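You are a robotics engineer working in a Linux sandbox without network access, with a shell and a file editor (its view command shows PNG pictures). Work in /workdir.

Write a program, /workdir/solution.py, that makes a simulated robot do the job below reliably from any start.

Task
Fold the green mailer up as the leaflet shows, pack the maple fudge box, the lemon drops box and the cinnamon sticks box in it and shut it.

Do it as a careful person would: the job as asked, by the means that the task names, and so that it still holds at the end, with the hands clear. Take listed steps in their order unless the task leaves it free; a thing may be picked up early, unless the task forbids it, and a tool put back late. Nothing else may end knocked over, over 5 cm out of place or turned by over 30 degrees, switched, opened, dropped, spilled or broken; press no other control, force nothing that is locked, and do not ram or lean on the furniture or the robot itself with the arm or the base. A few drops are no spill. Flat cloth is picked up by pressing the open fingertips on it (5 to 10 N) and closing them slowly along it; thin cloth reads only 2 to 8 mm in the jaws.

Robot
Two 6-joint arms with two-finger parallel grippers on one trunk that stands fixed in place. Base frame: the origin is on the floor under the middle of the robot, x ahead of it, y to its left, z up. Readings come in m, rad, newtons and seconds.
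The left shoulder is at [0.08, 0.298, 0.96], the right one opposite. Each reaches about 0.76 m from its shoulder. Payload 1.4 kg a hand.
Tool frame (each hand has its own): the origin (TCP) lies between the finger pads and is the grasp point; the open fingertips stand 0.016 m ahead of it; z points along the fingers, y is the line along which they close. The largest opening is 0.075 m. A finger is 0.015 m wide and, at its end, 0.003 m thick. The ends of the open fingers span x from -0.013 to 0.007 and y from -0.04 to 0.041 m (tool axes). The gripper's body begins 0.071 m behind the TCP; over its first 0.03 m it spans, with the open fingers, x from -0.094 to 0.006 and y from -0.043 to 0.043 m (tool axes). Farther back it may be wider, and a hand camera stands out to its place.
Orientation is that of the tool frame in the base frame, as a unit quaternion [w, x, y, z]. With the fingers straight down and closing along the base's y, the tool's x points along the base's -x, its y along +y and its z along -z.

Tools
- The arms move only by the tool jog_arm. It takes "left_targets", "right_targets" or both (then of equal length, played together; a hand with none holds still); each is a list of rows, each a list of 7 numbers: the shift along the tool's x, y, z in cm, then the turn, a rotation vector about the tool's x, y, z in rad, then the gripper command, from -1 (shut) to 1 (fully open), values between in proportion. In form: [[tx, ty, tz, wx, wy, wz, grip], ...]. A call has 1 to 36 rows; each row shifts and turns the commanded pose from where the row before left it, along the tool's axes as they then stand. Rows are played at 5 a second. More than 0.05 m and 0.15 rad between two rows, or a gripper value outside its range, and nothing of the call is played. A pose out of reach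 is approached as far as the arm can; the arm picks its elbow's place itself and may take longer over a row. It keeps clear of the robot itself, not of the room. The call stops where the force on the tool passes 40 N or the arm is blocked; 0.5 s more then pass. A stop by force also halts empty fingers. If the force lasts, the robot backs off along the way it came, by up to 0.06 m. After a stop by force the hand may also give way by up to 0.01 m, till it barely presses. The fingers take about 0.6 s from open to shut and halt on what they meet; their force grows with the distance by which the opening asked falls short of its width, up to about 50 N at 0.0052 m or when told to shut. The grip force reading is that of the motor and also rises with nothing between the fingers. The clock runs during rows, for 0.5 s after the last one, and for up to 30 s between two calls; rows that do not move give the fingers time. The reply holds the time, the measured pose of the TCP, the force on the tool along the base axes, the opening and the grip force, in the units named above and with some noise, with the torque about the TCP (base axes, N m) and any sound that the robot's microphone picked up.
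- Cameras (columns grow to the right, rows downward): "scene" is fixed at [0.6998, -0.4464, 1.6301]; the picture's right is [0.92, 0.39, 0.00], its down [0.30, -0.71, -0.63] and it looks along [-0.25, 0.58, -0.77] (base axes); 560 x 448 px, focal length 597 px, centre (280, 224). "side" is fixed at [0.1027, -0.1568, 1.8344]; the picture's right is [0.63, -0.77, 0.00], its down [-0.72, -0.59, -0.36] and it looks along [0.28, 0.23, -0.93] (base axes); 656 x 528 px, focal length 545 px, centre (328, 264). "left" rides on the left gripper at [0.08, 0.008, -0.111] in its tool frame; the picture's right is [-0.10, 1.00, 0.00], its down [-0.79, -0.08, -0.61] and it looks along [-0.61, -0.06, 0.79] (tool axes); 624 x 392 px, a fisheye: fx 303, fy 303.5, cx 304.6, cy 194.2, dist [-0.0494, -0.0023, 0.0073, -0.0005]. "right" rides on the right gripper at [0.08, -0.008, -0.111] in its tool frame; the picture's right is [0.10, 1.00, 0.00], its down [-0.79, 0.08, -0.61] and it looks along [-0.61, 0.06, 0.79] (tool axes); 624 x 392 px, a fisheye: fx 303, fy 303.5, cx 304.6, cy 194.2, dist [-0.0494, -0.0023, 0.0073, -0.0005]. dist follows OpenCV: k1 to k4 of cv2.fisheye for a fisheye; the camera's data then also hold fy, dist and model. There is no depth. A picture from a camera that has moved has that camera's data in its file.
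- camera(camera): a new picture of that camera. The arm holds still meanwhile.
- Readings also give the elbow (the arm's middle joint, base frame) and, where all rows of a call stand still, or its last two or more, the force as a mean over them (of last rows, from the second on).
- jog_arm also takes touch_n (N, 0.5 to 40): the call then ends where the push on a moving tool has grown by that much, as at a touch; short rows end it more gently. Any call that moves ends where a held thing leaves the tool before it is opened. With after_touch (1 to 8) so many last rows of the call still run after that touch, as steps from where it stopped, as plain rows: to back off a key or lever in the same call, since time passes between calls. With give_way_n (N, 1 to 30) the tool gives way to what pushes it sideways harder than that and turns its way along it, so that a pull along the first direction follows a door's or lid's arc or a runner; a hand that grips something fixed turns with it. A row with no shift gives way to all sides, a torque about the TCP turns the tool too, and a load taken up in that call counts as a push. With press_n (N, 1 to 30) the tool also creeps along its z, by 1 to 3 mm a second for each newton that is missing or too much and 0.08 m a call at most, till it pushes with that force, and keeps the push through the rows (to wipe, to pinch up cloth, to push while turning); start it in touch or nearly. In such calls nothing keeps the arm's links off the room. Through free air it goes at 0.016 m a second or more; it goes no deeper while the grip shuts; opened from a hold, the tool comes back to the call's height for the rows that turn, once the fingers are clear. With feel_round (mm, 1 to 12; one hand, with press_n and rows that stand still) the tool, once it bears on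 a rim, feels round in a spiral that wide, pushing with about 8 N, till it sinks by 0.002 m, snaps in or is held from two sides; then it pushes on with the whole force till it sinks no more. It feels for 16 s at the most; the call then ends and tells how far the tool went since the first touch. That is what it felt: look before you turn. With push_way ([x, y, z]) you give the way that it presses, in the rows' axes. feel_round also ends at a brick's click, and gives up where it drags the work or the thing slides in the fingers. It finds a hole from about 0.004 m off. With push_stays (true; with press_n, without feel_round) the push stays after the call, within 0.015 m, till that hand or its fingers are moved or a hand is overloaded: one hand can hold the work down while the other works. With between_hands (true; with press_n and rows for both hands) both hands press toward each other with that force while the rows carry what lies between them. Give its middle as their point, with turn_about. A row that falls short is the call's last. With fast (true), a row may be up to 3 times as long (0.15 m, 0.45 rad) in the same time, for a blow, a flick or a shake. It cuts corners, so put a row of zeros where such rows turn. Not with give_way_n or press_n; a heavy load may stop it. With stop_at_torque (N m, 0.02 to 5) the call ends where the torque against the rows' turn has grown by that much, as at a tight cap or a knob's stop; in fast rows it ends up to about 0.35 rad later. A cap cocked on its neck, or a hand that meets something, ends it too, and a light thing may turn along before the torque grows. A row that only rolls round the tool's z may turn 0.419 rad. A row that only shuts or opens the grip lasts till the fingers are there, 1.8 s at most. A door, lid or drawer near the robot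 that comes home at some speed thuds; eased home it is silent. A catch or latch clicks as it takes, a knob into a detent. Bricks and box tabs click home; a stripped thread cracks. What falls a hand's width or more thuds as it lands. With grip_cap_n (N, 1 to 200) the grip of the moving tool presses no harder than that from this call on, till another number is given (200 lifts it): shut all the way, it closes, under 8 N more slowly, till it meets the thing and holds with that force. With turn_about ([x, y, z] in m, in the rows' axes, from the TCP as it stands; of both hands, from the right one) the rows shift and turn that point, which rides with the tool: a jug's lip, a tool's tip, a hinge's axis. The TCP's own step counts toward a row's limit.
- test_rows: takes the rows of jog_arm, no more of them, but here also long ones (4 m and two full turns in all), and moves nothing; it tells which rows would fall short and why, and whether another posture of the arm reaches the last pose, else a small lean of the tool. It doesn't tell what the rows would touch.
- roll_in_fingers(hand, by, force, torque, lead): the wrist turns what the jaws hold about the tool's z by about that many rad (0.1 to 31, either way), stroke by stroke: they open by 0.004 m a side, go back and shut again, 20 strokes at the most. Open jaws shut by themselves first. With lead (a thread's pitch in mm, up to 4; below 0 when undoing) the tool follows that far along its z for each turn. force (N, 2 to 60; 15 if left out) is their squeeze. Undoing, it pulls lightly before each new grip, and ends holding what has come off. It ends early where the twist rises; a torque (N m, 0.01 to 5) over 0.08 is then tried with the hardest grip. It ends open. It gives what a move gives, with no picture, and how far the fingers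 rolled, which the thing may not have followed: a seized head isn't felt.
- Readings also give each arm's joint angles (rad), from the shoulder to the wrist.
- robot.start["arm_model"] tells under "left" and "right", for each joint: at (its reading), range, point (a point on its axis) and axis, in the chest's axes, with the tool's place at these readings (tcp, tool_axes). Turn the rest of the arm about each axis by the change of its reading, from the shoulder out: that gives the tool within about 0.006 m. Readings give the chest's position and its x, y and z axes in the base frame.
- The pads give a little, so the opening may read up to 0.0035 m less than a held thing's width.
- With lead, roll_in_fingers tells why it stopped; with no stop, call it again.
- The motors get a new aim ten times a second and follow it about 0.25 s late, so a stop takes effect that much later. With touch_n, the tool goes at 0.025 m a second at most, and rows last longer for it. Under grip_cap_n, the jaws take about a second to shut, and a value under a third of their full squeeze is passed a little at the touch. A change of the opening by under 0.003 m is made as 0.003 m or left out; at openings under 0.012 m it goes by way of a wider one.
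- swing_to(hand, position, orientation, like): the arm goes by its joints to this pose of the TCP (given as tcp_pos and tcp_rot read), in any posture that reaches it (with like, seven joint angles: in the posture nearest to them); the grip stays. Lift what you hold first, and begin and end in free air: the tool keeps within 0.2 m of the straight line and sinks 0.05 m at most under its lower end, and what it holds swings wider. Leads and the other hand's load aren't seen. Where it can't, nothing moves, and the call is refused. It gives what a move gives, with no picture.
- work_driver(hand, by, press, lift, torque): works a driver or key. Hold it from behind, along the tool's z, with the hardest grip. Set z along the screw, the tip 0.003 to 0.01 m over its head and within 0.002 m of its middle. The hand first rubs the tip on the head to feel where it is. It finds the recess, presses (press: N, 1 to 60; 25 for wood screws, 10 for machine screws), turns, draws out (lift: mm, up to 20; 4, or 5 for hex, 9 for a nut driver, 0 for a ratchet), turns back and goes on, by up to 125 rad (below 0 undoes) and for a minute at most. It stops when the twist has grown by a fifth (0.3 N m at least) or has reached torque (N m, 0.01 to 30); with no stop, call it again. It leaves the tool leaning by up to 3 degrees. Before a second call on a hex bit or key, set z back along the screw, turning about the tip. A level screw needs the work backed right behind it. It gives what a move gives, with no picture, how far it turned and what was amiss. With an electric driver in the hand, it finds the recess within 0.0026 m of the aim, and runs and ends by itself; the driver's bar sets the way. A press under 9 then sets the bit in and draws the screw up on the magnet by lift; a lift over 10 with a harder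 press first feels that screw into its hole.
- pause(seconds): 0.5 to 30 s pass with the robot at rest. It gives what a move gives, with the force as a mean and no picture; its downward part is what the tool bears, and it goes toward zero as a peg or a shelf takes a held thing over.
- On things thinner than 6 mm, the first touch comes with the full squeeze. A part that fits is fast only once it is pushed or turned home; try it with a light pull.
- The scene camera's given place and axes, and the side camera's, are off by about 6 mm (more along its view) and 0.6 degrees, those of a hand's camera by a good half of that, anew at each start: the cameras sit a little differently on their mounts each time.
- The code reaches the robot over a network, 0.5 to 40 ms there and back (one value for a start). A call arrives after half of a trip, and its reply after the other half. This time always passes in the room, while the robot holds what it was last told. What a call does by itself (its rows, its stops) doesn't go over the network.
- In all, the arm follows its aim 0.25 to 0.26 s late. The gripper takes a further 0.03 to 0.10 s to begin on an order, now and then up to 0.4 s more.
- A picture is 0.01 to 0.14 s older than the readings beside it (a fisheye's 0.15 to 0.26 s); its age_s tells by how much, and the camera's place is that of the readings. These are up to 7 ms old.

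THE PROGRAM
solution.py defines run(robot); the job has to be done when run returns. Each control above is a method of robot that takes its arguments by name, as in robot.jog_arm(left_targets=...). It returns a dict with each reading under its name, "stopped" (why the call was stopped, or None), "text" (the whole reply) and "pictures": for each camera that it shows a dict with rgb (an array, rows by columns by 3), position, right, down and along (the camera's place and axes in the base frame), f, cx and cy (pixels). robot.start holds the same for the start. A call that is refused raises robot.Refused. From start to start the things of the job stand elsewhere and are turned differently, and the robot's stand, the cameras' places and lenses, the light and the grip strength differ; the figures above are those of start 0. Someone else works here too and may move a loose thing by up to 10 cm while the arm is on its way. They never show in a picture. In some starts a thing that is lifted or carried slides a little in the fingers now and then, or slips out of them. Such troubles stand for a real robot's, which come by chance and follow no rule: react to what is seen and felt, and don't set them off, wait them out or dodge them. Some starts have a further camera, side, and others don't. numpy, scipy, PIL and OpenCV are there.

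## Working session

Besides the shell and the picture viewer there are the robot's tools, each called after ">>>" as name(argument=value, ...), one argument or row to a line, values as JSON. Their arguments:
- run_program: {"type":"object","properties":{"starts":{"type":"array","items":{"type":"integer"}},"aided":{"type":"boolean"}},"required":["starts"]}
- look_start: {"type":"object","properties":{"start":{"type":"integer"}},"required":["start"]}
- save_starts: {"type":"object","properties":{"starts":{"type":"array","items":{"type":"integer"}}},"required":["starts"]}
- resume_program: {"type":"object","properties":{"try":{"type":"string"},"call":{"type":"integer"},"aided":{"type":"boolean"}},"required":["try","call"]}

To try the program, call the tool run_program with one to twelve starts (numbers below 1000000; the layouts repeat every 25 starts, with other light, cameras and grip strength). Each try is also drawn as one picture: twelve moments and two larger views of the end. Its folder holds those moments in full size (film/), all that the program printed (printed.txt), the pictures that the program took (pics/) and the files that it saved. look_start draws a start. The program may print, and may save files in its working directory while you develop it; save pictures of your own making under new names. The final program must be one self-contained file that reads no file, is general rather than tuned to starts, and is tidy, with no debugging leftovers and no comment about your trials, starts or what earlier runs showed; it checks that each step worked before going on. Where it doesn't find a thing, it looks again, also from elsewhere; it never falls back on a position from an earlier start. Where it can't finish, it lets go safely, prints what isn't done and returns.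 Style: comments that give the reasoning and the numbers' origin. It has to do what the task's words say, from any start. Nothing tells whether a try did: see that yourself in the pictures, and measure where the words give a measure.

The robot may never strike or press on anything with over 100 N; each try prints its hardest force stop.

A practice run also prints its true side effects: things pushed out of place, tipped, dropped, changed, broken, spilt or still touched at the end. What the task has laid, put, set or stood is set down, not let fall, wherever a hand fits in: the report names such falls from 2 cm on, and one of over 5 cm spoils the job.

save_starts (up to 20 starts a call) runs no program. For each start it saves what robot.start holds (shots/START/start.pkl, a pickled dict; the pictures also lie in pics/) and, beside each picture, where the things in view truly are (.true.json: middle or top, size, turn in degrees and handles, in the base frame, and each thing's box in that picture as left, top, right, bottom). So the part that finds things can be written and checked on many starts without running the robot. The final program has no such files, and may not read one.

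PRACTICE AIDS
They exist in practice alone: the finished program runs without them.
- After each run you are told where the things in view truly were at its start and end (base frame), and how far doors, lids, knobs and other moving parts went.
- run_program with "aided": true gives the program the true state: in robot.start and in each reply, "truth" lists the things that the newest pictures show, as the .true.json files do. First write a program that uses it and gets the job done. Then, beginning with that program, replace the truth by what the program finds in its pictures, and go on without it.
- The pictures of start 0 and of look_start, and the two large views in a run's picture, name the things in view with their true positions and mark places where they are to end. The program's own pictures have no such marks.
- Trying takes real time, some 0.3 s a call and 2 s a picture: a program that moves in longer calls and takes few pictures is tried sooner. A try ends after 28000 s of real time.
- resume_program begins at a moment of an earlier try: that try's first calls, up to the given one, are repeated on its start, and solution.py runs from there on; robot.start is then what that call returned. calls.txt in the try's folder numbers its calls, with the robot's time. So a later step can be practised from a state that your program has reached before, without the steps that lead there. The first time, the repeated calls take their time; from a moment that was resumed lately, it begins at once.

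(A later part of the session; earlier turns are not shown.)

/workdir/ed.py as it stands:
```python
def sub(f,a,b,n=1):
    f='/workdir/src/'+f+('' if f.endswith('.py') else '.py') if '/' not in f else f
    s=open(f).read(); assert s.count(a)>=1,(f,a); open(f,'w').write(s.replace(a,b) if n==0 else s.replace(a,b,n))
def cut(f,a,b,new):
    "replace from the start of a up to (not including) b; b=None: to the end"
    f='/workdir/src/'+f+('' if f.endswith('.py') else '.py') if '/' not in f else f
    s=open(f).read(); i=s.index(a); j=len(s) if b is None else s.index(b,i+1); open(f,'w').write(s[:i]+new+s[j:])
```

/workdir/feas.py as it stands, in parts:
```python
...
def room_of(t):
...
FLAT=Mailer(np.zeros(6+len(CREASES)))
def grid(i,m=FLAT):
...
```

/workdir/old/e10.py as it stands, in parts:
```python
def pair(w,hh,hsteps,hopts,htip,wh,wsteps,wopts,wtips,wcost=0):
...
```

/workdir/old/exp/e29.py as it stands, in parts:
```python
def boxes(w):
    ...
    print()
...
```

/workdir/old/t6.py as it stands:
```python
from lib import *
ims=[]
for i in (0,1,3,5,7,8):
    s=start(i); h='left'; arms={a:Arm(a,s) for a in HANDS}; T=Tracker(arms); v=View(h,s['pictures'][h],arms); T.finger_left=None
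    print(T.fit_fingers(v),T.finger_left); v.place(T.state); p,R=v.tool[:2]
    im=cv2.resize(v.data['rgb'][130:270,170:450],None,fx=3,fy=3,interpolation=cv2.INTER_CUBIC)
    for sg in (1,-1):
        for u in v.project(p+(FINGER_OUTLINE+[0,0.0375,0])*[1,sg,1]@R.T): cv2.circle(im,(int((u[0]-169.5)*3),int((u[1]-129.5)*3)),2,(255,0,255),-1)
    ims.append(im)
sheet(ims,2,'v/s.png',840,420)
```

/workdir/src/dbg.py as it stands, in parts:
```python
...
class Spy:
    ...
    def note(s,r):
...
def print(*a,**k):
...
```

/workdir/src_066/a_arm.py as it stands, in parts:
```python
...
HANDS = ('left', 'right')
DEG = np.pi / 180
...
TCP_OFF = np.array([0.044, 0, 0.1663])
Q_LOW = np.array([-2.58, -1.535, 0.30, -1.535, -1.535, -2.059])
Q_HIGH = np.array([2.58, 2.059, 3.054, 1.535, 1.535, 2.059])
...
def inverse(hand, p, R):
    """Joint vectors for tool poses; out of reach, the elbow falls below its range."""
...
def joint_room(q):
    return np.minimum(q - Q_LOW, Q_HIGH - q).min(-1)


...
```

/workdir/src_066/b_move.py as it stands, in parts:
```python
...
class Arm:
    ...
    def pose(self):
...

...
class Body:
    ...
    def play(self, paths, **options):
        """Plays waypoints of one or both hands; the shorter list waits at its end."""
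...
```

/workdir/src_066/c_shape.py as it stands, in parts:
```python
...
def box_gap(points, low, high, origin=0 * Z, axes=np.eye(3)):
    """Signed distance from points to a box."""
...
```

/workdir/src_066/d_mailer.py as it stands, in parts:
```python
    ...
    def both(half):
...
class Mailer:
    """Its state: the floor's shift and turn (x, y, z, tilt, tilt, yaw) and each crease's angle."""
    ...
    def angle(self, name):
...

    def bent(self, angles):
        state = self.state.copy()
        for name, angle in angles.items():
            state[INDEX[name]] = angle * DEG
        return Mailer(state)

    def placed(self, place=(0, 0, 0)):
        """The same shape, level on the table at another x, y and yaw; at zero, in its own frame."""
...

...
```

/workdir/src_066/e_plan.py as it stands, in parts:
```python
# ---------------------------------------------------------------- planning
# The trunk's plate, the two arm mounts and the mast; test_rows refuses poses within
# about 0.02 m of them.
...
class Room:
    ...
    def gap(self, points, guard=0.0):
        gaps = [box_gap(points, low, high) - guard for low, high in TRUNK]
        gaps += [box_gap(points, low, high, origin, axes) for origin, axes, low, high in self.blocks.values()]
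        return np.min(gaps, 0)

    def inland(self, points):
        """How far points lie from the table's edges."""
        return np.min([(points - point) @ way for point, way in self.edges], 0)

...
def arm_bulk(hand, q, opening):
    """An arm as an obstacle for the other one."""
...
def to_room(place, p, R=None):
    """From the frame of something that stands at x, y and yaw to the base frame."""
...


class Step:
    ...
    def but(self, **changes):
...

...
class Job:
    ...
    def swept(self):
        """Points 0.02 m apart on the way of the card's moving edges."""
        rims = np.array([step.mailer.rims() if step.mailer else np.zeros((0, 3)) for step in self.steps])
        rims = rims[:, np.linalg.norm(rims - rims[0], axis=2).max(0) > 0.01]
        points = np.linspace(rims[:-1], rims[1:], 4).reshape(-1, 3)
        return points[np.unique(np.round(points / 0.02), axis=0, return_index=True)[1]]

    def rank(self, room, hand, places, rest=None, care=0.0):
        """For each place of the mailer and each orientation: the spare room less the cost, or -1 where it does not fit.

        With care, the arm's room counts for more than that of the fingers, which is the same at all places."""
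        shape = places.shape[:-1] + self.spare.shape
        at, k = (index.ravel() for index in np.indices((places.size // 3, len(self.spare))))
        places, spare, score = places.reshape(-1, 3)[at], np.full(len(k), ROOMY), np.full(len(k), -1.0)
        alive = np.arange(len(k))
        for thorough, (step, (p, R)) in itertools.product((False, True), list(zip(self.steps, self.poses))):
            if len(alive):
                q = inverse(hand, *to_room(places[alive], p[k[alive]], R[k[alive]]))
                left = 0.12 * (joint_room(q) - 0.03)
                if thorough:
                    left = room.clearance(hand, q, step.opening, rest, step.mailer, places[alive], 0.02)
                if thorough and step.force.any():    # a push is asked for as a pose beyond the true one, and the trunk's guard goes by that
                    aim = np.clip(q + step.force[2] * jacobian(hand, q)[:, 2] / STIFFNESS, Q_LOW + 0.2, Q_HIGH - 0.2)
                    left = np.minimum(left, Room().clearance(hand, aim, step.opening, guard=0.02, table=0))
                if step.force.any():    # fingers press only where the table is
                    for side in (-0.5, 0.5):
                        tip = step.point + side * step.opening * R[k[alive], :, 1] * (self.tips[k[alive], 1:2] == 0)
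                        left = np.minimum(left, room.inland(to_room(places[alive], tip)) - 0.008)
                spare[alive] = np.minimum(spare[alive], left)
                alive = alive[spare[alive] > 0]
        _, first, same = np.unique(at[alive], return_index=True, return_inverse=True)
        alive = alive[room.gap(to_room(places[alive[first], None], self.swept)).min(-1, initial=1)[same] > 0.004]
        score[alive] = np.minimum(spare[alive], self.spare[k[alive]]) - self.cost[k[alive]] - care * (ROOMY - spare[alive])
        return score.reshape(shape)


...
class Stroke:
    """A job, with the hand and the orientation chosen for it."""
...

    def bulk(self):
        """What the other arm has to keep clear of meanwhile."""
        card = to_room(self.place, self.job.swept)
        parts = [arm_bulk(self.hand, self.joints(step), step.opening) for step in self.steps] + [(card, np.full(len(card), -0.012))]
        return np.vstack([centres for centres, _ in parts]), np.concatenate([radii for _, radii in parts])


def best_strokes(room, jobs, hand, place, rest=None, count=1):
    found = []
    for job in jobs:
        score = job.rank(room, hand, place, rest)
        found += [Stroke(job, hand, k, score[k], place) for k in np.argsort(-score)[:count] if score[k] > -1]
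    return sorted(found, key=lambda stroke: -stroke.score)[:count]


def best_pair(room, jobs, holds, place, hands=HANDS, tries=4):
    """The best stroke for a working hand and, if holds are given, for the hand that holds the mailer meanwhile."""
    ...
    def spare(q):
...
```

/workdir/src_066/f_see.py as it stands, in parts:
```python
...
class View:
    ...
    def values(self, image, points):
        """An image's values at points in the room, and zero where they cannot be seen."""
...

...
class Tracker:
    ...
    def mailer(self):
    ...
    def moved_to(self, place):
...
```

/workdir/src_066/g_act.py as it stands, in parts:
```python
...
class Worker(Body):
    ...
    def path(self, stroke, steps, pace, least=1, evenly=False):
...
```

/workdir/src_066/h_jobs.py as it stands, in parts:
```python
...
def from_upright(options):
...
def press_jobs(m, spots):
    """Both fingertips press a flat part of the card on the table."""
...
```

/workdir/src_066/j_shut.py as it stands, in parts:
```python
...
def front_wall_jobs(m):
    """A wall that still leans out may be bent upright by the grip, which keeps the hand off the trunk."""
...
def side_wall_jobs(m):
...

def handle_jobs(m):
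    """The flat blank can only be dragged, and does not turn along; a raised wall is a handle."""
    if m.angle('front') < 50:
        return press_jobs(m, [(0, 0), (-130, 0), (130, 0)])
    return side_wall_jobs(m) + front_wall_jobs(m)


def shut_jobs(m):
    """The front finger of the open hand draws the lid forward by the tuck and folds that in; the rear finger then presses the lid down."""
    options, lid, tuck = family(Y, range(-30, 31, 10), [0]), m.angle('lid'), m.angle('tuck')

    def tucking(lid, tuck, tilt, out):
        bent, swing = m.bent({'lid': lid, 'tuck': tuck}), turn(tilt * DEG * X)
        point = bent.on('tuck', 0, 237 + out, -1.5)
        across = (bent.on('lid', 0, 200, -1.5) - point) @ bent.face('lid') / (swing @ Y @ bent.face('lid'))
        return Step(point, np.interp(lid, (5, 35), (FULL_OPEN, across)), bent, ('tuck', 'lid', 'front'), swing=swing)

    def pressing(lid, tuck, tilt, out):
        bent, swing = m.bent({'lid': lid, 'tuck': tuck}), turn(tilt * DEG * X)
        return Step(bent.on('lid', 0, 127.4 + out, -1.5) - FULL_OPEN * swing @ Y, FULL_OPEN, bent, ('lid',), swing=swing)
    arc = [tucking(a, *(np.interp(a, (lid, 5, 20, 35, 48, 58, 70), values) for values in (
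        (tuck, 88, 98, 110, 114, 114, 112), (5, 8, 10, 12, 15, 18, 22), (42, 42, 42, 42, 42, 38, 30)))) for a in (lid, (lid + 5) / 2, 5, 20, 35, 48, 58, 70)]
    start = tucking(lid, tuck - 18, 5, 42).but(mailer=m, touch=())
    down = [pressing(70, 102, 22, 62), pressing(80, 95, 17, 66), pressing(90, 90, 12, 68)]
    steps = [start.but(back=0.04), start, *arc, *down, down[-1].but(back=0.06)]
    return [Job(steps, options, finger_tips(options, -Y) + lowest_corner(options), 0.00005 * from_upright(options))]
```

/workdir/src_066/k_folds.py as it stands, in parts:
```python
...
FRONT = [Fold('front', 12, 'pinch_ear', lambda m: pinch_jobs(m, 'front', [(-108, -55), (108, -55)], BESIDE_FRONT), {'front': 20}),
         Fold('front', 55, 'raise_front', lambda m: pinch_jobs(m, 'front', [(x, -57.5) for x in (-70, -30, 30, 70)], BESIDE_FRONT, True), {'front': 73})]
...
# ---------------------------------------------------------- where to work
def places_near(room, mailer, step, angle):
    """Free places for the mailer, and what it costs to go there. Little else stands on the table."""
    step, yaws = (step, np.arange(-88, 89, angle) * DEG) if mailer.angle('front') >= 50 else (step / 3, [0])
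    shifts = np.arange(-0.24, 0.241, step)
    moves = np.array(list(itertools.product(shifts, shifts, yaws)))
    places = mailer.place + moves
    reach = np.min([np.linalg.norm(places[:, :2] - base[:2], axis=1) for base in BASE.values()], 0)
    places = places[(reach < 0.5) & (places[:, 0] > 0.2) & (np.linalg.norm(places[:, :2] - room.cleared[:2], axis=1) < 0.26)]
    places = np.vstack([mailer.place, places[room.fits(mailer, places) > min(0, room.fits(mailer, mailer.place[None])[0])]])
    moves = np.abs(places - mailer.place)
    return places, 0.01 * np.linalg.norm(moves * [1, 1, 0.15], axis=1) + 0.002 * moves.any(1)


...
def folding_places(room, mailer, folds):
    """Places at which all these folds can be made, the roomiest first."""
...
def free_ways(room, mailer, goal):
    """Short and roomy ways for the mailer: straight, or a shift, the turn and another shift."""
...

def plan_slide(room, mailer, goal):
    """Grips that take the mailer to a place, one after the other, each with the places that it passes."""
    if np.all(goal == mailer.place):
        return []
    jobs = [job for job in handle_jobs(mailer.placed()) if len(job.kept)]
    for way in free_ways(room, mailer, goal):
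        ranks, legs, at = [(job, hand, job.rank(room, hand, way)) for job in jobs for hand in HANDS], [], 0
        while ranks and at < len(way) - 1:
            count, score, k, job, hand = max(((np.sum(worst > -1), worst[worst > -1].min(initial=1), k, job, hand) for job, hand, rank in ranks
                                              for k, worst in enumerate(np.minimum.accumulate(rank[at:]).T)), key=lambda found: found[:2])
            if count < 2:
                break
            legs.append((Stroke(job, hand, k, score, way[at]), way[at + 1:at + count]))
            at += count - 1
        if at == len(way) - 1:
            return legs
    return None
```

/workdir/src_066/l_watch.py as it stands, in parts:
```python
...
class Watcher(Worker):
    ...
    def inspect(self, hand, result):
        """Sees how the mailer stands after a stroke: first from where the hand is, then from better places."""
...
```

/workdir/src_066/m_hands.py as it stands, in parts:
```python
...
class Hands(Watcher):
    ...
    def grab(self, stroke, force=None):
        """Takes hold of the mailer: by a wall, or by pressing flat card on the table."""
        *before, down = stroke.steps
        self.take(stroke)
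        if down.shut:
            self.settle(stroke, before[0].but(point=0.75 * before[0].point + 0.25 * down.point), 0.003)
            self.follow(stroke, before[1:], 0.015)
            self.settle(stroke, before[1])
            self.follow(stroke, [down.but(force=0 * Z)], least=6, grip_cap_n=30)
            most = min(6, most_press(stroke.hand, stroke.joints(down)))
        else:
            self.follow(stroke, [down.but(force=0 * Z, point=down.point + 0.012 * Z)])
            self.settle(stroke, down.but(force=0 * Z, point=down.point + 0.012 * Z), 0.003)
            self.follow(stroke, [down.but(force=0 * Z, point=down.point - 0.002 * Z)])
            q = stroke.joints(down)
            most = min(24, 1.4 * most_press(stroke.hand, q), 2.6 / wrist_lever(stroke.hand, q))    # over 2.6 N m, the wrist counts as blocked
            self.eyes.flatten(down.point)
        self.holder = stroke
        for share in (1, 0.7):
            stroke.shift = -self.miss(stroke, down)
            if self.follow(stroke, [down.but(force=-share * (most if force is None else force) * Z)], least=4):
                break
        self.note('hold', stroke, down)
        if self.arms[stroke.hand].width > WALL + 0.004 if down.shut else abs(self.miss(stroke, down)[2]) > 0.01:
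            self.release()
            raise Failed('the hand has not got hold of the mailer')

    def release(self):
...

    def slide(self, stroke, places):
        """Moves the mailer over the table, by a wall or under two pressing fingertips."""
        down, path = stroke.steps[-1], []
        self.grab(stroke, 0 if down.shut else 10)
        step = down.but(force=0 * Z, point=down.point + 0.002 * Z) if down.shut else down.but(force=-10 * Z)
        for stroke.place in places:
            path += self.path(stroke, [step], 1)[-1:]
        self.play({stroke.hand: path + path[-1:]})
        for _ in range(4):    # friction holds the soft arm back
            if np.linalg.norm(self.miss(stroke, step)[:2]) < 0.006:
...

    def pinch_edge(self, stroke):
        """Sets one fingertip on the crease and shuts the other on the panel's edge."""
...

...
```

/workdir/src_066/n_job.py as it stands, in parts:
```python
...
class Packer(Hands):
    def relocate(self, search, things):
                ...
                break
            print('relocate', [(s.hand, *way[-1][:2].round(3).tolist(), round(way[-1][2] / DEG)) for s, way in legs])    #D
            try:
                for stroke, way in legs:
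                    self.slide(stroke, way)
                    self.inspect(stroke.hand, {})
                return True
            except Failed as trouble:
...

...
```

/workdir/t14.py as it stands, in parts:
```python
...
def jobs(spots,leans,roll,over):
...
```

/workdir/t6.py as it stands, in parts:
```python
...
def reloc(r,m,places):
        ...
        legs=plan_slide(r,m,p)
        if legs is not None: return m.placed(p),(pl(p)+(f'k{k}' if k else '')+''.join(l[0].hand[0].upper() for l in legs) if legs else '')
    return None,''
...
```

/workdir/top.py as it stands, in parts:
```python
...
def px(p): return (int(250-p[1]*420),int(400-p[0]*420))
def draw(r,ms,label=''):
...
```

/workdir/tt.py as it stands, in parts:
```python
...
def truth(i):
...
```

```bash
cd /workdir
cat > /tmp/p1.py <<'E'
import sys; sys.path.insert(0,'/workdir')
from ed import *
# 1 plate
cut('e_plan',"# The trunk's plate","ROOMY","""# The trunk's plate, the two arm mounts and the mast: test_rows refuses poses within about
# 0.02 m of these boxes. The plate itself, as the pictures show it, is thicker; flat card fits under it.
TRUNK = [((-0.1, -0.42, 0.81), (0.148, 0.42, 0.85)), ((0.01, 0.255, 0.85), (0.105, 0.345, 1.0)),
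         ((0.01, -0.345, 0.85), (0.105, -0.255, 1.0)), ((-0.1, -0.05, 0.85), (0.04, 0.05, 1.8))]
PLATE = (-0.1, -0.44, 0.788), (0.152, 0.44, 0.862)
""")
sub('e_plan',"for low, high in TRUNK]\n","for low, high in TRUNK] + [box_gap(points, *PLATE)]\n")
sub('e_plan',"    def inland(self","""    def least_gap(self, places, points):
        \"\"\"The least gap of some points of the mailer at each place; a tenth of them tell where all are needed.\"\"\"
        gap = self.gap(to_room(places[:, None], points[::10])).min(-1, initial=1)
        near = (gap > 0) & (gap < 0.045)
        gap[near] = self.gap(to_room(places[near, None], points)).min(-1, initial=1)
        return gap

    def inland(self""")
cut('e_plan','        """Points 0.02 m apart',"    def rank(",'''        """Points 0.008 m apart on the way of the card's moving edges."""
        states = [step.mailer.state for step in self.steps if step.mailer]
        way = [state for a, b in zip(states, states[1:]) for state in np.linspace(a, b, 2 + int(np.abs(b - a).max() / 0.08))]
        rims = np.array([Mailer(state).rims() for state in way] or [np.zeros((0, 3))])
        points = rims[:, np.linalg.norm(rims - rims[0], axis=2).max(0) > 0.01].reshape(-1, 3)
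        return points[np.unique(np.round(points / 0.008), axis=0, return_index=True)[1]]

''')
sub('e_plan',"""        alive = alive[room.gap(to_room(places[alive[first], None], self.swept)).min(-1, initial=1)[same] > 0.004]
""","""        spare[alive] = np.minimum(spare[alive], room.least_gap(places[alive[first]], self.swept)[same] - 0.004)
        alive = alive[spare[alive] > 0]
""")
sub('e_plan',"to_room(self.place, self.job.swept)","to_room(self.place, self.job.swept[::5])")
# 5 elbow
sub('a_arm',"Q_LOW = np.array([-2.58, -1.535, 0.30,","Q_LOW = np.array([-2.58, -1.535, 0.27,")
sub('a_arm',"    return np.minimum(q - Q_LOW, Q_HIGH - q).min(-1)","""    \"\"\"A nearly straight elbow sags by centimetres or flips over, so it keeps farther off its limit.\"\"\"
    return np.minimum(q - Q_LOW - [0, 0, 0.25, 0, 0, 0], Q_HIGH - q).min(-1)""")
E
python /tmp/p1.py; grep -n "def box_gap" -A12 src/c_shape.py; sed -n 28,46p src/d_mailer.py; export OMP_NUM_THREADS=1; (python t6.py 3 13 18 0 2 > /tmp/a.txt 2>&1 &  python t6.py 19 4 9 11 8 > /tmp/b.txt 2>&1; wait); cat /tmp/a.txt /tmp/b.txt
```

```text
47:def box_gap(points, low, high, origin=0 * Z, axes=np.eye(3)):
48-    """Signed distance from points to a box."""
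49-    d = np.abs(axes.T @ points.reshape(-1, 3).T - (origin @ axes + np.add(low, high) / 2)[:, None]) - np.subtract(high, low)[:, None] / 2
50-    inside = np.minimum(d.max(0), 0)
51-    np.maximum(d, 0, out=d)
52-    return (np.sqrt(np.einsum('ij,ij->j', d, d)) + inside).reshape(points.shape[:-1])
    return cut


class Panel:
    def __init__(self, parent, crease, way, outline):
        self.parent, self.crease, self.way = parent, np.r_[crease, 0] / 1000, np.r_[way, 0.0]
        self.axis = np.cross(self.way, Z)
        self.corners = np.c_[outline, np.zeros(len(outline))] / 1000
        self.edges = np.roll(self.corners, -1, 0) - self.corners
        self.middle = self.corners.mean(0)
        normals = unit(np.cross(self.edges, Z))
        self.normals = normals * np.sign(dot(normals, self.corners - self.middle))[:, None]
        self.limits = dot(self.normals, self.corners)
        self.rim = np.vstack([a + e * np.arange(0, 1, 1 / np.ceil(np.linalg.norm(e) / 0.008))[:, None]
                              for a, e in zip(self.corners, self.edges)])

    def outside(self, flat):
        return (self.normals @ flat.reshape(-1, 3).T - self.limits[:, None]).max(0).reshape(flat.shape[:-1])

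3 (0.32,0.23,-44) | F (0.34,0.20,-44)L l10l2 2s | A (0.32,0.22,-92)L l12l12l9r10l9l8l-0l-3l12l10l7 9s | B (0.34,0.20,-84)L r2r4r7 4s | C (0.34,0.12,-18)Lr4l4l4 22s | D (0.30,0.18,-90)L r11l6r6l9 17s
13 (0.28,0.19,-17) | F FAIL l0l2 1s | A (0.33,0.22,-102)Ln6 l10l10l5r10l9l10 (0.33,0.08,-94)L l-0l-4l4l6l6 13s | B (0.33,0.18,-86)L r2r3r7 4s | C (0.25,0.10,-86)Lr4r6l4 23s | D (0.31,0.12,-94)L r11l6r6l9 23s
18 (0.29,0.15,-52) | F (0.32,0.12,-52)L l2l2 1s | A (0.34,0.14,-92)L l12l12l4r10l9l11l-0l-3l12l10l7 8s | B (0.34,0.14,-84)L r2r4r7 5s | C (0.34,0.10,-40)Lr4r4l4 20s | D (0.36,0.08,-72)L l11l9r6l9 20s
0 (0.33,0.27,-36) | F (0.34,0.22,-36)L l12l2 1s | A (0.34,0.26,-92)L l12l12l9r10l9l11l-0l-3l11l10l5 8s | B (0.32,0.22,-76)L r2r4r3 3s | C (0.32,0.26,-76)Ll5*l2l4 19s | D  l4l7r6l9 20s
2 (0.24,0.21,-25) | F FAIL l0l2 1s | A (0.29,0.24,-94)Ln6 l12l10l2r10l9l-2 (0.33,0.12,-102)Ln3 l-0l-3l7l7 (0.33,0.26,-70)L l7 16s | B (0.35,0.22,-86)L r2r4r3 3s | C (0.27,0.14,-64)Lr4r6l5 21s | D (0.31,0.14,-88)R r11l6r6l9 16s
19 (0.28,0.17,-41) | F FAIL l0l2 1s | A (0.31,0.20,-94)Ln6 l12l12l9r10l9l1 (0.35,0.14,-86)L l-0l-3l12l10l7 14s | B (0.33,0.18,-86)L r2r3r7 4s | C (0.25,0.10,-86)Lr4r6l4 22s | D (0.31,0.12,-94)L r11l6r6l9 20s
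4 (0.42,-0.14,-80) | F (0.35,0.10,-80)R l3l2 1s | A (0.35,-0.04,-104)L l10r11l9r10l8l11l-0l-4l11l8l7 8s | B (0.37,-0.04,-96)L r2r4r7 8s | C r4r6r6 26s | D (0.33,-0.04,-104)L r11l6r6r9 16s
9 (0.32,0.04,-82) | F (0.35,0.25,-82)L l1l2 2s | A (0.33,0.19,-98)L l12l12l9r10l9l8l-0l-3l12l10l7 9s | B (0.35,0.19,-82)L r2r4r7 7s | C (0.35,0.11,-60)Lr4r6r6 41s | D  l11l7r4l9 26s
11 (0.43,-0.18,-81) | F (0.36,0.06,-81)R l2l2 2s | A (0.34,-0.02,-105)L l12r5l9r10l9l11l-0l-4l12l10l7 8s | B (0.38,-0.02,-97)L r2r4r7 8s | C r4r6r6 24s | D (0.34,-0.04,-105)L r11l6r6r9 13s
8 (0.40,0.19,-44) | F  l10l2 1s | A (0.36,0.21,-92)L l12l12l9r10l8l10l-0l-3l10l10l7 8s | B (0.32,0.23,-76)L r2r4r3 3s | C (0.32,0.23,-54)Lr4*l3*l-1 15s | D (0.30,0.21,-94)L r11l-0r6l9 18s
```

```bash
cd /workdir && cat top.py feas.py; cat > t34.py <<'E'
from feas import *
def pl(p): return f'({p[0]:.3f},{p[1]:.3f},{p[2]/DEG:.0f})'
for i in map(int,sys.argv[1:]):
    t=truth(i); r=room_of(t); m=FLAT.placed(r.cleared)
    P=list(folding_places(r,m,FRONT))
    ok=[p for p in P if plan_slide(r,m,p) is not None][:1] if P else []
    out=[]
    if ok:
        q=m.placed(ok[0])
        for f in FRONT:
            s,a,b=best_pair(r,f.jobs(q.placed()),None,q.place); out.append(round(s*1000,1)); out.append(round(1000*r.gap(to_room(q.place,a.job.swept)).min())); q=q.bent(f.result)
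    print(i,pl(m.place),len(P),ok and pl(ok[0]),out,flush=True)
E
export OMP_NUM_THREADS=1; (python t34.py $(seq 0 12) > /tmp/a.txt 2>&1 &  python t34.py $(seq 13 24) > /tmp/b.txt 2>&1; wait); cat /tmp/a.txt /tmp/b.txt
```

```text
from feas import *
def px(p): return (int(250-p[1]*420),int(400-p[0]*420))
def draw(r,ms,label=''):
    im=np.full((420,470,3),255,np.uint8)
    for lo,hi in TRUNK: cv2.rectangle(im,px(lo),px(hi),(120,120,120),1)
    for o,R,lo,hi in r.blocks.values():
        pts=np.array([px(o+R@np.array(c)) for c in itertools.product(*zip(lo,hi))]); cv2.polylines(im,[cv2.convexHull(pts)],True,(200,100,0),1)
    for p,w in r.edges: a=np.cross(w,Z); cv2.line(im,px(p-2*a),px(p+2*a),(150,80,40),1)
    for m,c in zip(ms,[(0,150,0),(255,0,0),(0,0,255),(255,0,255)]):
        for n,P in PANELS.items(): R,t=m.frames[n]; cv2.polylines(im,[np.array([px(t+R@q) for q in P.corners])],True,c,1)
    cv2.putText(im,label,(5,15),0,.5,(0,0,0)); return im
if __name__=='__main__':
    ims=[]
    for i,G in ((13,[.30,.19,-89]),(15,[.33,.22,-94]),(19,[.30,.19,-89]),(2,[.33,.15,-94]),(0,[.34,.25,-92]),(7,[.34,.2,-92])):
        r=room_of(truth(i)); m=FLAT.placed(r.cleared); ims.append(draw(r,[m,m.placed(np.array(G)*[1,1,DEG]).bent({'front':73})],str(i)))
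    cv2.imwrite('v/s.png',np.vstack([np.hstack(ims[:3]),np.hstack(ims[3:])])[...,::-1])
from lib import *
import sys,time
LEAF=pickle.load(open('leaf.pkl','rb'))
def room_of(t):
    l=t['lemon drops box']; o=np.array([*l['centre'][:2],TABLE]); R=turn(l['yaw']*DEG*Z); r=Room()
    r.blocks['board']=(o,R,np.array([-.078,-.133,0]),np.array([.078,.133,.016]))
    for n in BOXES: r.blocks[n]=true_box(t,n).block()
    c=t["green mailer"]; r.cleared=np.array([*c["centre"][:2],c["yaw"]*DEG])
    r.blocks['leaflet']=leaflet_block(min(LEAF.items(),key=lambda kv:np.abs(np.array(truth(kv[0])['green mailer']['centre'])-c['centre']).sum())[1])
    r.edges=[(o+R@[0,-.19,0],R@Y),(o+R@[-.85,0,0],R@X),(o+R@[.2,0,0],-R@X)]; return r
FLAT=Mailer(np.zeros(6+len(CREASES)))
def grid(i,m=FLAT):
    t=truth(i); r=room_of(t); c=t['green mailer']; p0=np.array([*c['centre'][:2],c['yaw']*DEG])
    P=np.array([p0+[x,y,a*DEG] for x in np.arange(-.18,.19,.03) for y in np.arange(-.18,.19,.03) for a in range(-75,76,15)])
    return r,p0,P[(r.fits(m,P)>0)|(np.abs(P-p0).sum(1)<1e-6)]
def cost(P,p0): return np.hypot(*(P-p0)[:,:2].T)+0.15*np.abs((P-p0)[:,2])
def sc(r,jobs,P,hands=HANDS): return np.max([j.rank(r,h,P).max(1,initial=-1) for j in jobs for h in hands],0)
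TRAYM=FLAT.bent({'front':89,'back':89,'lid':-38,**{f'{p} {s}':a for p,a in(('front ear',89.5),('back ear',89.5),('outer',90),('top',79),('inner',101)) for s in 'LR'}})
0 (0.325,0.269,-36) 36 (0.345,0.216,-36) [np.float64(12.0), 20, np.float64(2.0), 20]
1 (0.329,0.190,-35) 40 (0.342,0.170,-35) [np.float64(12.0), 17, np.float64(2.0), 17]
2 (0.242,0.212,-25) 0 [] []
3 (0.318,0.235,-44) 40 (0.345,0.202,-44) [np.float64(9.6), 21, np.float64(2.0), 21]
4 (0.417,-0.141,-80) 40 (0.350,0.099,-80) [np.float64(3.4), 62, np.float64(2.0), 61]
5 (0.312,0.151,-65) 40 (0.379,0.084,-65) [np.float64(12.0), 70, np.float64(2.0), 69]
6 (0.353,0.230,-42) 40 (0.353,0.230,-42) [np.float64(9.6), 28, np.float64(2.0), 28]
7 (0.385,0.273,-49) 40 (0.345,0.273,-49) [np.float64(9.6), 24, np.float64(2.0), 24]
8 (0.401,0.186,-44) 40 (0.401,0.186,-44) [np.float64(9.6), 75, np.float64(2.0), 75]
9 (0.317,0.040,-82) 35 (0.350,0.253,-82) [np.float64(0.9), 65, np.float64(2.0), 65]
10 (0.303,0.209,-48) 40 (0.343,0.202,-48) [np.float64(9.6), 22, np.float64(2.0), 22]
11 (0.431,-0.176,-81) 40 (0.358,0.064,-81) [np.float64(2.4), 70, np.float64(2.0), 70]
12 (0.345,0.248,-46) 40 (0.345,0.248,-46) [np.float64(9.6), 22, np.float64(2.0), 22]
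13 (0.280,0.190,-17) 0 [] []
14 (0.319,0.226,-78) 40 (0.319,0.226,-78) [np.float64(4.4), 29, np.float64(2.0), 29]
15 (0.323,0.206,-7) 40 (0.323,0.206,-7) [np.float64(12.0), 18, np.float64(2.0), 18]
16 (0.317,0.299,-65) 40 (0.324,0.239,-65) [np.float64(9.6), 17, np.float64(2.0), 18]
17 (0.339,0.254,-68) 40 (0.319,0.247,-68) [np.float64(9.6), 16, np.float64(2.0), 16]
18 (0.288,0.154,-52) 2 (0.321,0.121,-52) [np.float64(1.6), 6, np.float64(1.6), 6]
19 (0.283,0.173,-41) 0 [] []
20 (0.322,0.164,-16) 40 (0.335,0.144,-16) [np.float64(12.0), 19, np.float64(2.0), 19]
21 (0.309,0.282,-40) 40 (0.342,0.249,-40) [np.float64(9.6), 18, np.float64(2.0), 18]
22 (0.337,0.199,-20) 40 (0.337,0.199,-20) [np.float64(12.0), 17, np.float64(2.0), 17]
23 (0.388,0.165,-69) 40 (0.368,0.132,-69) [np.float64(10.0), 64, np.float64(2.0), 63]
24 (0.355,0.204,-64) 40 (0.382,0.117,-64) [np.float64(12.0), 72, np.float64(2.0), 71]
```

```bash
cd /workdir && cat > t35.py <<'E'
from top import *
ims=[]
for i in (2,13,19,18,15,20):
    r=room_of(truth(i)); m=FLAT.placed(r.cleared); im=draw(r,[m],str(i)); cv2.rectangle(im,px(PLATE[0]),px(PLATE[1]),(255,0,0),1); ims.append(im)
cv2.imwrite('v/s.png',np.vstack([np.hstack(ims[:3]),np.hstack(ims[3:])])[...,::-1])
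E
python t35.py
```

```text
(no output)
```

View /workdir/v/s.png

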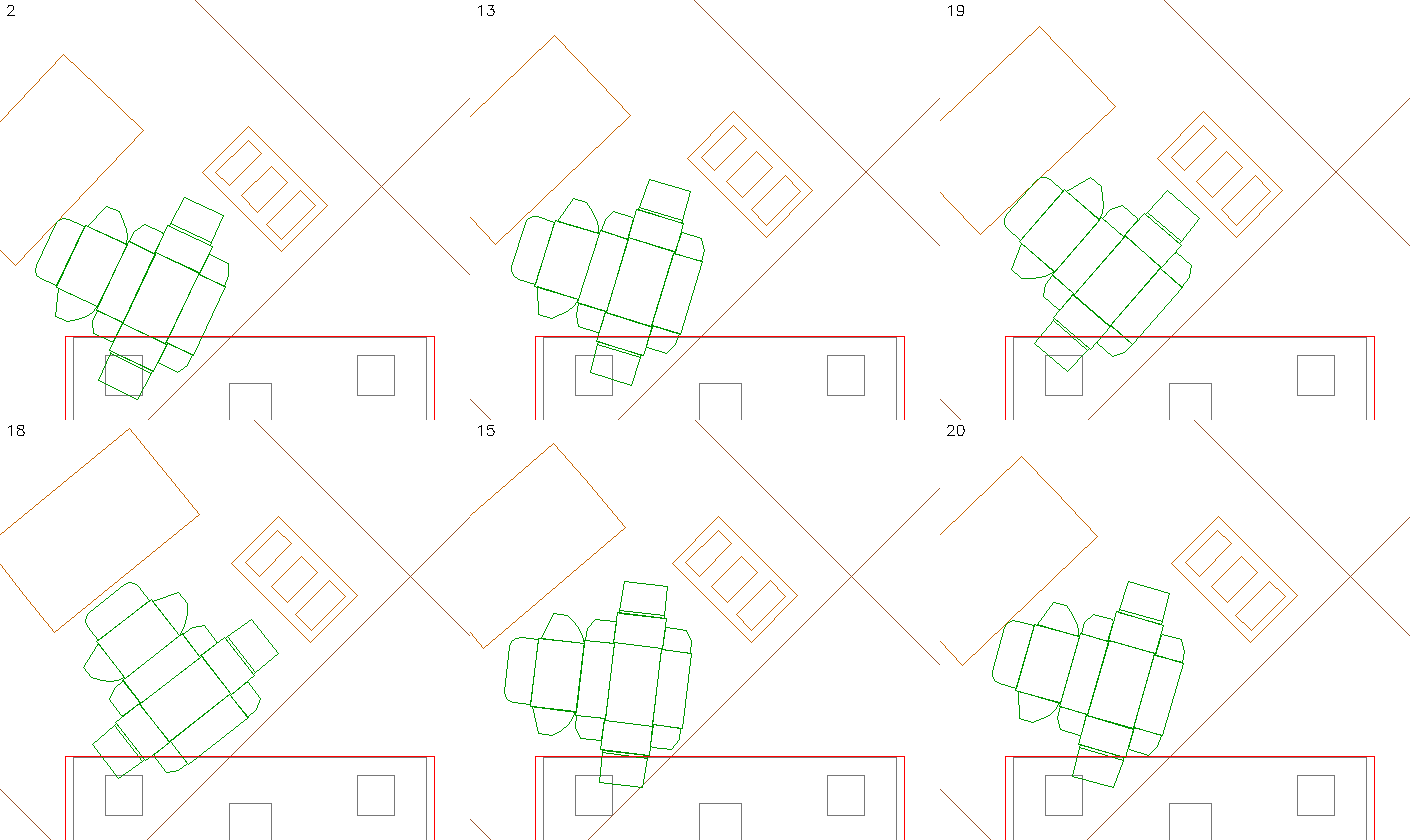

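```bash
cd /workdir && grep -n "class Tracker" -A125 src/f_see.py | sed -n 1,130p
```

```text
264:class Tracker:
265-    def __init__(self, arms):
266-        self.arms = arms
267-        size = np.zeros(MOUNT['side'].stop)
268-        size[MAILER] = [0.02, 0.02, 0.0003, 0.001, 0.001, 0.1] + [0.002] * len(CREASES)
269-        for name in CAMERAS:    # the task's figures for the mounts; for the joints, its 2 to 6 degrees
270-            size[MOUNT[name]] = np.array([0.006, 0.006, 0.009, 0.0105, 0.0105, 0.0105]) * (0.6 if name in HANDS else 1)
271-        for hand in HANDS:
272-            size[LASTING[hand]], size[PASSING[hand]] = [0.02, 0.03, 0.04, 0.04, 0.04, 0.04], PASSING_SIZE
273-        self.state, self.spread = np.zeros(len(size)), np.diag(size ** 2)
274-        self.posture = {hand: arms[hand].q_read for hand in HANDS}
275-
276-    @property
277-    def mailer(self):
278-        return Mailer(self.state[MAILER])
279-
280-    def reset(self, index, value, size):
281-        self.state[index] = value
282-        self.spread[index] = self.spread[:, index] = 0
283-        self.spread[index, index] = size ** 2
284-
285-    def expect(self, angles, size):
286-        for name, angle in angles.items():
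287-            self.reset(INDEX[name], angle * DEG, size * DEG)
288-
289-    def loosen(self, shift, angle):
290-        """The mailer may have slid by so many metres and turned by so many degrees."""
291-        for k, size in ((0, shift), (1, shift), (5, angle * DEG)):
292-            self.spread[k, k] += size ** 2
293-
294-    def moved_to(self, place):
295-        for k, value, size in zip((0, 1, 5), place, (0.008, 0.008, 0.07)):
296-            self.reset(k, value, size)
297-
298-    def rest(self, held):
299-        """With its back wall only a little up, the free blank tips over until its heavier lid lies on the table."""
300-        back = INDEX['back']
301-        tipped = not held and 3 < self.mailer.angle('back') < 40
302-        self.loosen(0.01 * abs(np.hypot(*self.state[3:5]) - tipped * self.state[back]), 0)
303-        for k, share, size in zip((2, 3, 4), tipped * np.r_[PANELS['back'].crease[1], -self.mailer.axes[:2, 0]], (0.0003, 0.001, 0.001)):
304-            self.reset(k, share * self.state[back], size * (1 + 6 * tipped))
305-            self.spread[k] += share * self.spread[back]
306-            self.spread[:, k] += share * self.spread[:, back]
307-
308-    def flatten(self, point):
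309-        """Fingertips press on the blank, and on the inner wall that may lie there."""
310-        name = 'inner ' + 'LR'[int(point[0] > 0)]
311-        self.pressed = {name: min(self.mailer.angle(name), 10)} if abs(point[0]) > 0.17 else {}    # what such a crease springs back to
312-        self.expect(dict.fromkeys(self.pressed, 0), 1)
313-        self.rest(True)
314-
315-    def unflatten(self):
316-        self.expect(self.pressed, 4)
317-        self.rest(False)
318-
319-    def stir(self, names):
320-        """Work on some creases may have shifted the mailer, and moved the others within their friction."""
321-        self.loosen(0.003, 1)
322-        near = [PANELS[name].parent for name in names] + [name for name in CREASES if PANELS[name].parent in names]
323-        for name in CREASES:
324-            self.spread[INDEX[name], INDEX[name]] += (DEG * (0.5 if name.startswith('top') else 4 if name in near else 1)) ** 2
325-
326-    def fork(self):
327-        twin = copy.copy(self)
328-        twin.state, twin.spread = self.state.copy(), self.spread.copy()
329-        return twin
330-
331-    def follow_arms(self):
332-        for hand, arm in self.arms.items():
333-            moved = np.abs(arm.q_read - self.posture[hand])
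334-            keep = np.exp(-np.minimum(moved, 0.02) * 10 - moved.sum() / 2)
335-            s = PASSING[hand]
336-            self.state[s] *= keep
337-            self.spread[s] *= keep[:, None]
338-            self.spread[:, s] *= keep
339-            self.spread[s, s] += np.diag((1 - keep ** 2) * PASSING_SIZE ** 2)
340-            self.posture[hand], arm.error = arm.q_read, self.state[LASTING[hand]] + self.state[s]
341-
342-    def solve(self, state, slopes, offsets, sigmas, groups, scale):
343-        """One robust Gauss-Newton step. Samples along one edge share their errors, so they count as three."""
344-        share = np.minimum(1, 3 / np.bincount(groups)[groups]) / sigmas ** 2
345-        wanted = offsets + slopes @ (state - self.state)
346-        prior, left = np.linalg.inv(self.spread), offsets
347-        for k in range(6):
348-            weight = share / (1 + (left / np.maximum(scale / 1.5 ** k, sigmas)) ** 2) ** 2
349-            spread = np.linalg.inv(prior + slopes.T * weight @ slopes)
350-            change = spread @ (slopes.T @ (weight * wanted))
351-            left = wanted - slopes @ change
352-        return self.state + change, spread, left
353-
354-    def fit(self, views, rounds=7):
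355-        """Fits the model's edges to the pictures."""
356-        state, spread = self.state, self.spread
357-        for k in range(rounds):
358-            parts = []
359-            for n, view in enumerate(views):
360-                view.place(state)
361-                e = Edges(view, Mailer(state[MAILER]))
362-                pixel = view.data['f'] / e.far / 1000    # pixels to a millimetre
363-                doubt = np.sqrt(np.maximum(dot(e.slopes @ (spread + self.spread / 4 ** k), e.slopes), 0))
364-                reach = np.clip(2.5 * doubt + 2 + pixel, 3, 40)
365-                sigmas = np.hypot(0.4, 0.45 * pixel) * (1 + 0.4 * e.kind)
366-                parts.append((e.slopes, *e.find(view, reach), sigmas, e.edge + 200 * n, reach, e.panel, e.kind))
367-            slopes, offsets, found, sigmas, groups, reach, panel, kind = map(np.concatenate, zip(*parts))
368-            good = found.copy()
369-            if found.any():
370-                state, spread, left = self.solve(state, slopes[found], offsets[found], sigmas[found], groups[found], reach[found])
371-                good[found] = np.abs(left) < 2.5 * sigmas[found]
372-        surprise = (state - self.state) @ np.linalg.solve(self.spread, state - self.state)
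373-        return Fit(state, spread, panel, kind, good, surprise)
374-
375-    def accept(self, state, spread):
376-        self.state, self.spread = state, (spread + spread.T) / 2
377-        self.follow_arms()
378-
379-    def fit_fingers(self, view):
380-        """Finds a hand camera's seat from its own open fingertips, seen against the card."""
381-        state, opening = self.state, view.arms[view.name][1]
382-        # the dark fingers mirror some green, so here the plain excess of green tells card from finger
383-        card = 0.35 * view.excess / max(10, np.percentile(view.excess[120:240, 180:440], 75))
384-        t = np.linspace(0.1, 0.9, 6)[:, None]
385-        local = np.vstack([a + (b - a) * t for a, b in zip(FINGER_OUTLINE, FINGER_OUTLINE[1:])])
386-        along = np.repeat(np.diff(FINGER_OUTLINE, axis=0), len(t), 0)
387-        local, along, inward = (np.vstack([v * [1, s, 1] for s in (1, -1)]) for v in
388-                                (local + opening / 2 * Y, along, [0, 0.005, -0.02] - local))
389-        groups, shift = np.arange(len(local)) // len(t), np.zeros((len(local), 2))
```

```bash
cd /workdir && cat > /tmp/p2.py <<'E'
import sys; sys.path.insert(0,'/workdir')
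from ed import *
cut('k_folds',"def places_near","    places = mailer.place + moves",'''def grid(step, yaws):
    shifts = np.arange(-0.24, 0.241, step)
    return np.array(list(itertools.product(shifts, shifts, yaws)))


def places_near(room, mailer, step, angle):
    """Free places for the mailer, and what it costs to go there. Turning the flat blank takes both hands."""
    moves = grid(step, np.arange(-88, 89, angle) * DEG)
    if mailer.flat():
        moves = np.vstack([grid(step / 3, [0]), moves[np.abs(np.abs(moves[:, 2]) - 32 * DEG) < 20 * DEG]])
''')
sub('k_folds',"0.002 * moves.any(1)","0.002 * moves.any(1) + 0.006 * mailer.flat() * (moves[:, 2] > 0)")
sub('d_mailer',"    def bent(self, angles):",'''    def flat(self):
        """No wall stands up yet that could serve as a handle."""
        return self.angle('front') < 50

    def bent(self, angles):''')
cut('j_shut',"def handle_jobs","def shut_jobs",'''def handle_jobs(m):
    """The flat blank is dragged under pressing fingertips; a raised wall is a handle."""
    if m.flat():
        return press_jobs(m, [(0, 0), (-130, 0), (130, 0), (0, 92), (0, 190), (200, 0), (-200, 0)])
    return side_wall_jobs(m) + front_wall_jobs(m)


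''')
cut('k_folds',"def plan_slide",None,'''def in_one_hand(room, jobs, way):
    """Grips that follow a way one after the other, each as far as it can."""
    ranks, legs, at = [(job, hand, job.rank(room, hand, way)) for job in jobs for hand in HANDS], [], 0
    while at < len(way) - 1:
        count, score, k, job, hand = max(((np.sum(worst > -1), worst[worst > -1].min(initial=1), k, job, hand) for job, hand, rank in ranks
                                          for k, worst in enumerate(np.minimum.accumulate(rank[at:]).T)), key=lambda found: found[:2])
        if count < 2:
            return None
        legs.append(([Stroke(job, hand, k, score, way[at])], way[at + 1:at + count]))
        at += count - 1
    return legs


def in_both_hands(room, jobs, way):
    """Card that one hand presses on the table does not turn along with it; two hands far apart do turn it."""
    def best(job, hand, rest=None):
        rank = job.rank(room, hand, way, rest).min(0)
        return Stroke(job, hand, rank.argmax(), rank.max(), way[0])
    pairs = []
    for first in (best(job, 'right') for job in jobs):
        if first.score > -1:
            rest = first.bulk(way[::3])
            for job in jobs:
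                lever = np.linalg.norm(job.steps[-1].point - first.steps[-1].point)
                if lever > 0.18 and (second := best(job, 'left', rest)).score > -1:
                    pairs.append((min(first.score, second.score) + 0.01 * lever, [first, second]))
    return [(max(pairs, key=lambda pair: pair[0])[1], way[1:])] if pairs else None


def plan_slide(room, mailer, goal):
    """The legs of the mailer's way to a place: the grips of each, and the places that it passes."""
    if np.all(goal == mailer.place):
        return []
    jobs = [job for job in handle_jobs(mailer.placed()) if len(job.kept)]
    plan = in_both_hands if mailer.flat() and goal[2] != mailer.yaw else in_one_hand
    return next(filter(None, (plan(room, jobs, way) for way in free_ways(room, mailer, goal) if jobs)), None)
''')
cut('e_plan',"    def bulk(self):","def best_strokes",'''    def bulk(self, places=None):
        """What the other arm has to keep clear of meanwhile, also where the stroke takes the mailer along."""
        card = to_room(self.place, self.job.swept[::5])
        parts = [arm_bulk(self.hand, inverse(self.hand, *to_room(place, *step.pose(self.R, self.tip))), step.opening)
                 for place in ([self.place] if places is None else places) for step in self.steps] + [(card, np.full(len(card), -0.012))]
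        return np.vstack([centres for centres, _ in parts]), np.concatenate([radii for _, radii in parts])


''')
cut('m_hands',"    def slide(self","    def pinch_edge",'''    def slide(self, strokes, places):
        """Moves the mailer over the table, by a wall or under the pressing fingertips of one hand or both."""
        steps = {}
        try:
            for stroke in strokes:
                down = stroke.steps[-1]
                self.grab(stroke, 0 if down.shut else 10)
                steps[stroke] = down.but(force=0 * Z, point=down.point + 0.002 * Z) if down.shut else down.but(force=-10 * Z)

            def go(places):
                paths = {stroke.hand: [] for stroke in steps}
                for place, (stroke, step) in itertools.product(places, steps.items()):
                    stroke.place = place
                    paths[stroke.hand] += self.path(stroke, [step], 1)[-1:]
                return self.play(paths)
            went = go([*places, places[-1]])
            for _ in range(6):    # friction holds the soft arms back
                misses = {stroke: self.miss(stroke, step) * [1, 1, 0] for stroke, step in steps.items()}
                if not went or max(map(np.linalg.norm, misses.values())) < 0.003:
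                    break
                for stroke, miss in misses.items():
                    stroke.shift = stroke.shift + 0.8 * miss
                went = go([places[-1]] * 2)
            for stroke, step in steps.items():    #D
                self.note('slid', stroke, step)    #D
            self.eyes.moved_to(places[-1] - np.mean([self.miss(*pair) for pair in steps.items()], 0) * [1, 1, 0])
        finally:
            for stroke in steps:
                self.holder, stroke.shift = stroke, -self.miss(stroke, stroke.steps[-1])
                self.release()

''')
sub('n_job',"[(s.hand, *way[-1][:2].round(3).tolist(), round(way[-1][2] / DEG)) for s, way in legs]","[([s.hand for s in S], *way[-1][:2].round(3).tolist(), round(way[-1][2] / DEG)) for S, way in legs]")
sub('n_job','''                for stroke, way in legs:
                    self.slide(stroke, way)
                    self.inspect(stroke.hand, {})
''','''                for strokes, way in legs:
                    self.slide(strokes, way)
                    self.inspect(strokes[-1].hand, {})
''')
sub('n_job','''                self.release()
                self.inspect(stroke.hand, {})
''','''                self.inspect(strokes[-1].hand, {})
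''')
sub('/workdir/t6.py',"l[0].hand[0].upper()","'+'.join(s.hand[0].upper() for s in l[0])")
sub('/workdir/t34.py',"    ok=[p for p in P if plan_slide(r,m,p) is not None][:1] if P else []\n    out=[]","    L=next(((k,p,l) for k,p in enumerate(P) if (l:=plan_slide(r,m,p)) is not None),None); ok=[L[1]] if L else []\n    out=[L and (L[0],[([(s.hand,(s.steps[-1].point[:2]*1000).round(),round(s.score*1000),round(from_upright(s.R[None])[0])) for s in S],len(w)) for S,w in L[2]]),round(time.time()-t0)]")
sub('/workdir/t34.py',"    P=list(","    t0=time.time(); P=list(")
sub('/workdir/t34.py',"round(s*1000,1)","float(round(s*1000,1))")
E
python /tmp/p2.py; export OMP_NUM_THREADS=1; (python t34.py $(seq 0 12) > /tmp/a.txt 2>&1 &  python t34.py $(seq 13 24) > /tmp/b.txt 2>&1; wait); cat /tmp/a.txt /tmp/b.txt
```

```text
0 (0.325,0.269,-36) 40 (0.345,0.216,-36) [(0, [([('left', array([0, 0]), 12, 0)], 5)]), 3, 12.0, 20, 2.0, 20]
1 (0.329,0.190,-35) 40 (0.342,0.170,-35) [(0, [([('left', array([0, 0]), 12, 0)], 2)]), 2, 12.0, 17, 2.0, 17]
2 (0.242,0.212,-25) 40 (0.322,0.172,-1) [(0, [([('right', array([130, 0]), 10, 40), ('left', array([0, 190]), 10, 30)], 18)]), 3, 12.0, 17, 2.0, 17]
3 (0.318,0.235,-44) 40 (0.345,0.202,-44) [(0, [([('left', array([0, 0]), 12, 0)], 3)]), 3, 9.6, 21, 2.0, 21]
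4 (0.417,-0.141,-80) 40 (0.397,-0.081,-56) [(0, [([('right', array([200, 0]), 12, 0), ('left', array([-200, 0]), 12, 0)], 7)]), 4, 12.0, 79, 2.0, 79]
5 (0.312,0.151,-65) 40 (0.379,0.084,-65) [(0, [([('left', array([0, 0]), 12, 0)], 6)]), 3, 12.0, 70, 2.0, 69]
6 (0.353,0.230,-42) 40 (0.353,0.230,-42) [(0, []), 2, 9.6, 28, 2.0, 28]
7 (0.385,0.273,-49) 40 (0.345,0.273,-49) [(0, [([('left', array([0, 0]), 12, 0)], 4)]), 2, 9.6, 24, 2.0, 24]
8 (0.401,0.186,-44) 40 (0.401,0.186,-44) [(0, []), 2, 9.6, 75, 2.0, 75]
9 (0.317,0.040,-82) 40 (0.337,0.060,-50) [(9, [([('right', array([200, 0]), 12, 0), ('left', array([-130, 0]), 11, 20)], 14)]), 166, 9.6, 18, 2.0, 18]
10 (0.303,0.209,-48) 40 (0.343,0.202,-48) [(0, [([('left', array([0, 0]), 12, 0)], 4)]), 2, 9.6, 22, 2.0, 22]
11 (0.431,-0.176,-81) 40 (0.391,-0.156,-121) [(0, [([('right', array([200, 0]), 12, 0), ('left', array([-200, 0]), 12, 0)], 16)]), 7, 12.0, 76, 2.0, 76]
12 (0.345,0.248,-46) 40 (0.345,0.248,-46) [(0, []), 2, 9.6, 22, 2.0, 22]
13 (0.280,0.190,-17) 40 (0.320,0.190,-1) [(0, [([('right', array([0, 0]), 10, 30), ('left', array([0, 190]), 12, 0)], 9)]), 3, 12.0, 23, 2.0, 23]
14 (0.319,0.226,-78) 40 (0.359,0.146,-30) [(0, [([('right', array([200, 0]), 1, 30), ('left', array([0, 190]), 10, 30)], 23)]), 13, 12.0, 34, 2.0, 34]
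15 (0.323,0.206,-7) 40 (0.323,0.206,-7) [(0, []), 2, 12.0, 18, 2.0, 18]
16 (0.317,0.299,-65) 40 (0.324,0.239,-65) [(0, [([('left', array([0, 0]), 12, 0)], 6)]), 2, 9.6, 17, 2.0, 18]
17 (0.339,0.254,-68) 40 (0.319,0.247,-68) [(0, [([('left', array([0, 0]), 12, 0)], 2)]), 2, 9.6, 16, 2.0, 16]
18 (0.288,0.154,-52) 38 (0.328,0.154,-12) [(0, [([('right', array([200, 0]), 10, 40), ('left', array([0, 190]), 12, 0)], 18)]), 10, 12.0, 16, 2.0, 16]
19 (0.283,0.173,-41) 40 (0.323,0.173,-1) [(0, [([('right', array([130, 0]), 10, 40), ('left', array([0, 190]), 12, 0)], 19)]), 5, 12.0, 26, 2.0, 26]
20 (0.322,0.164,-16) 40 (0.335,0.144,-16) [(0, [([('left', array([0, 0]), 12, 0)], 7)]), 3, 12.0, 19, 2.0, 19]
21 (0.309,0.282,-40) 40 (0.342,0.249,-40) [(0, [([('left', array([0, 0]), 12, 0)], 10)]), 2, 9.6, 18, 2.0, 18]
22 (0.337,0.199,-20) 40 (0.337,0.199,-20) [(0, []), 2, 12.0, 17, 2.0, 17]
23 (0.388,0.165,-69) 40 (0.368,0.132,-69) [(0, [([('left', array([0, 0]), 12, 0)], 5)]), 2, 10.0, 64, 2.0, 63]
24 (0.355,0.204,-64) 40 (0.382,0.117,-64) [(0, [([('left', array([0, 0]), 12, 0)], 9)]), 3, 12.0, 72, 2.0, 71]
```

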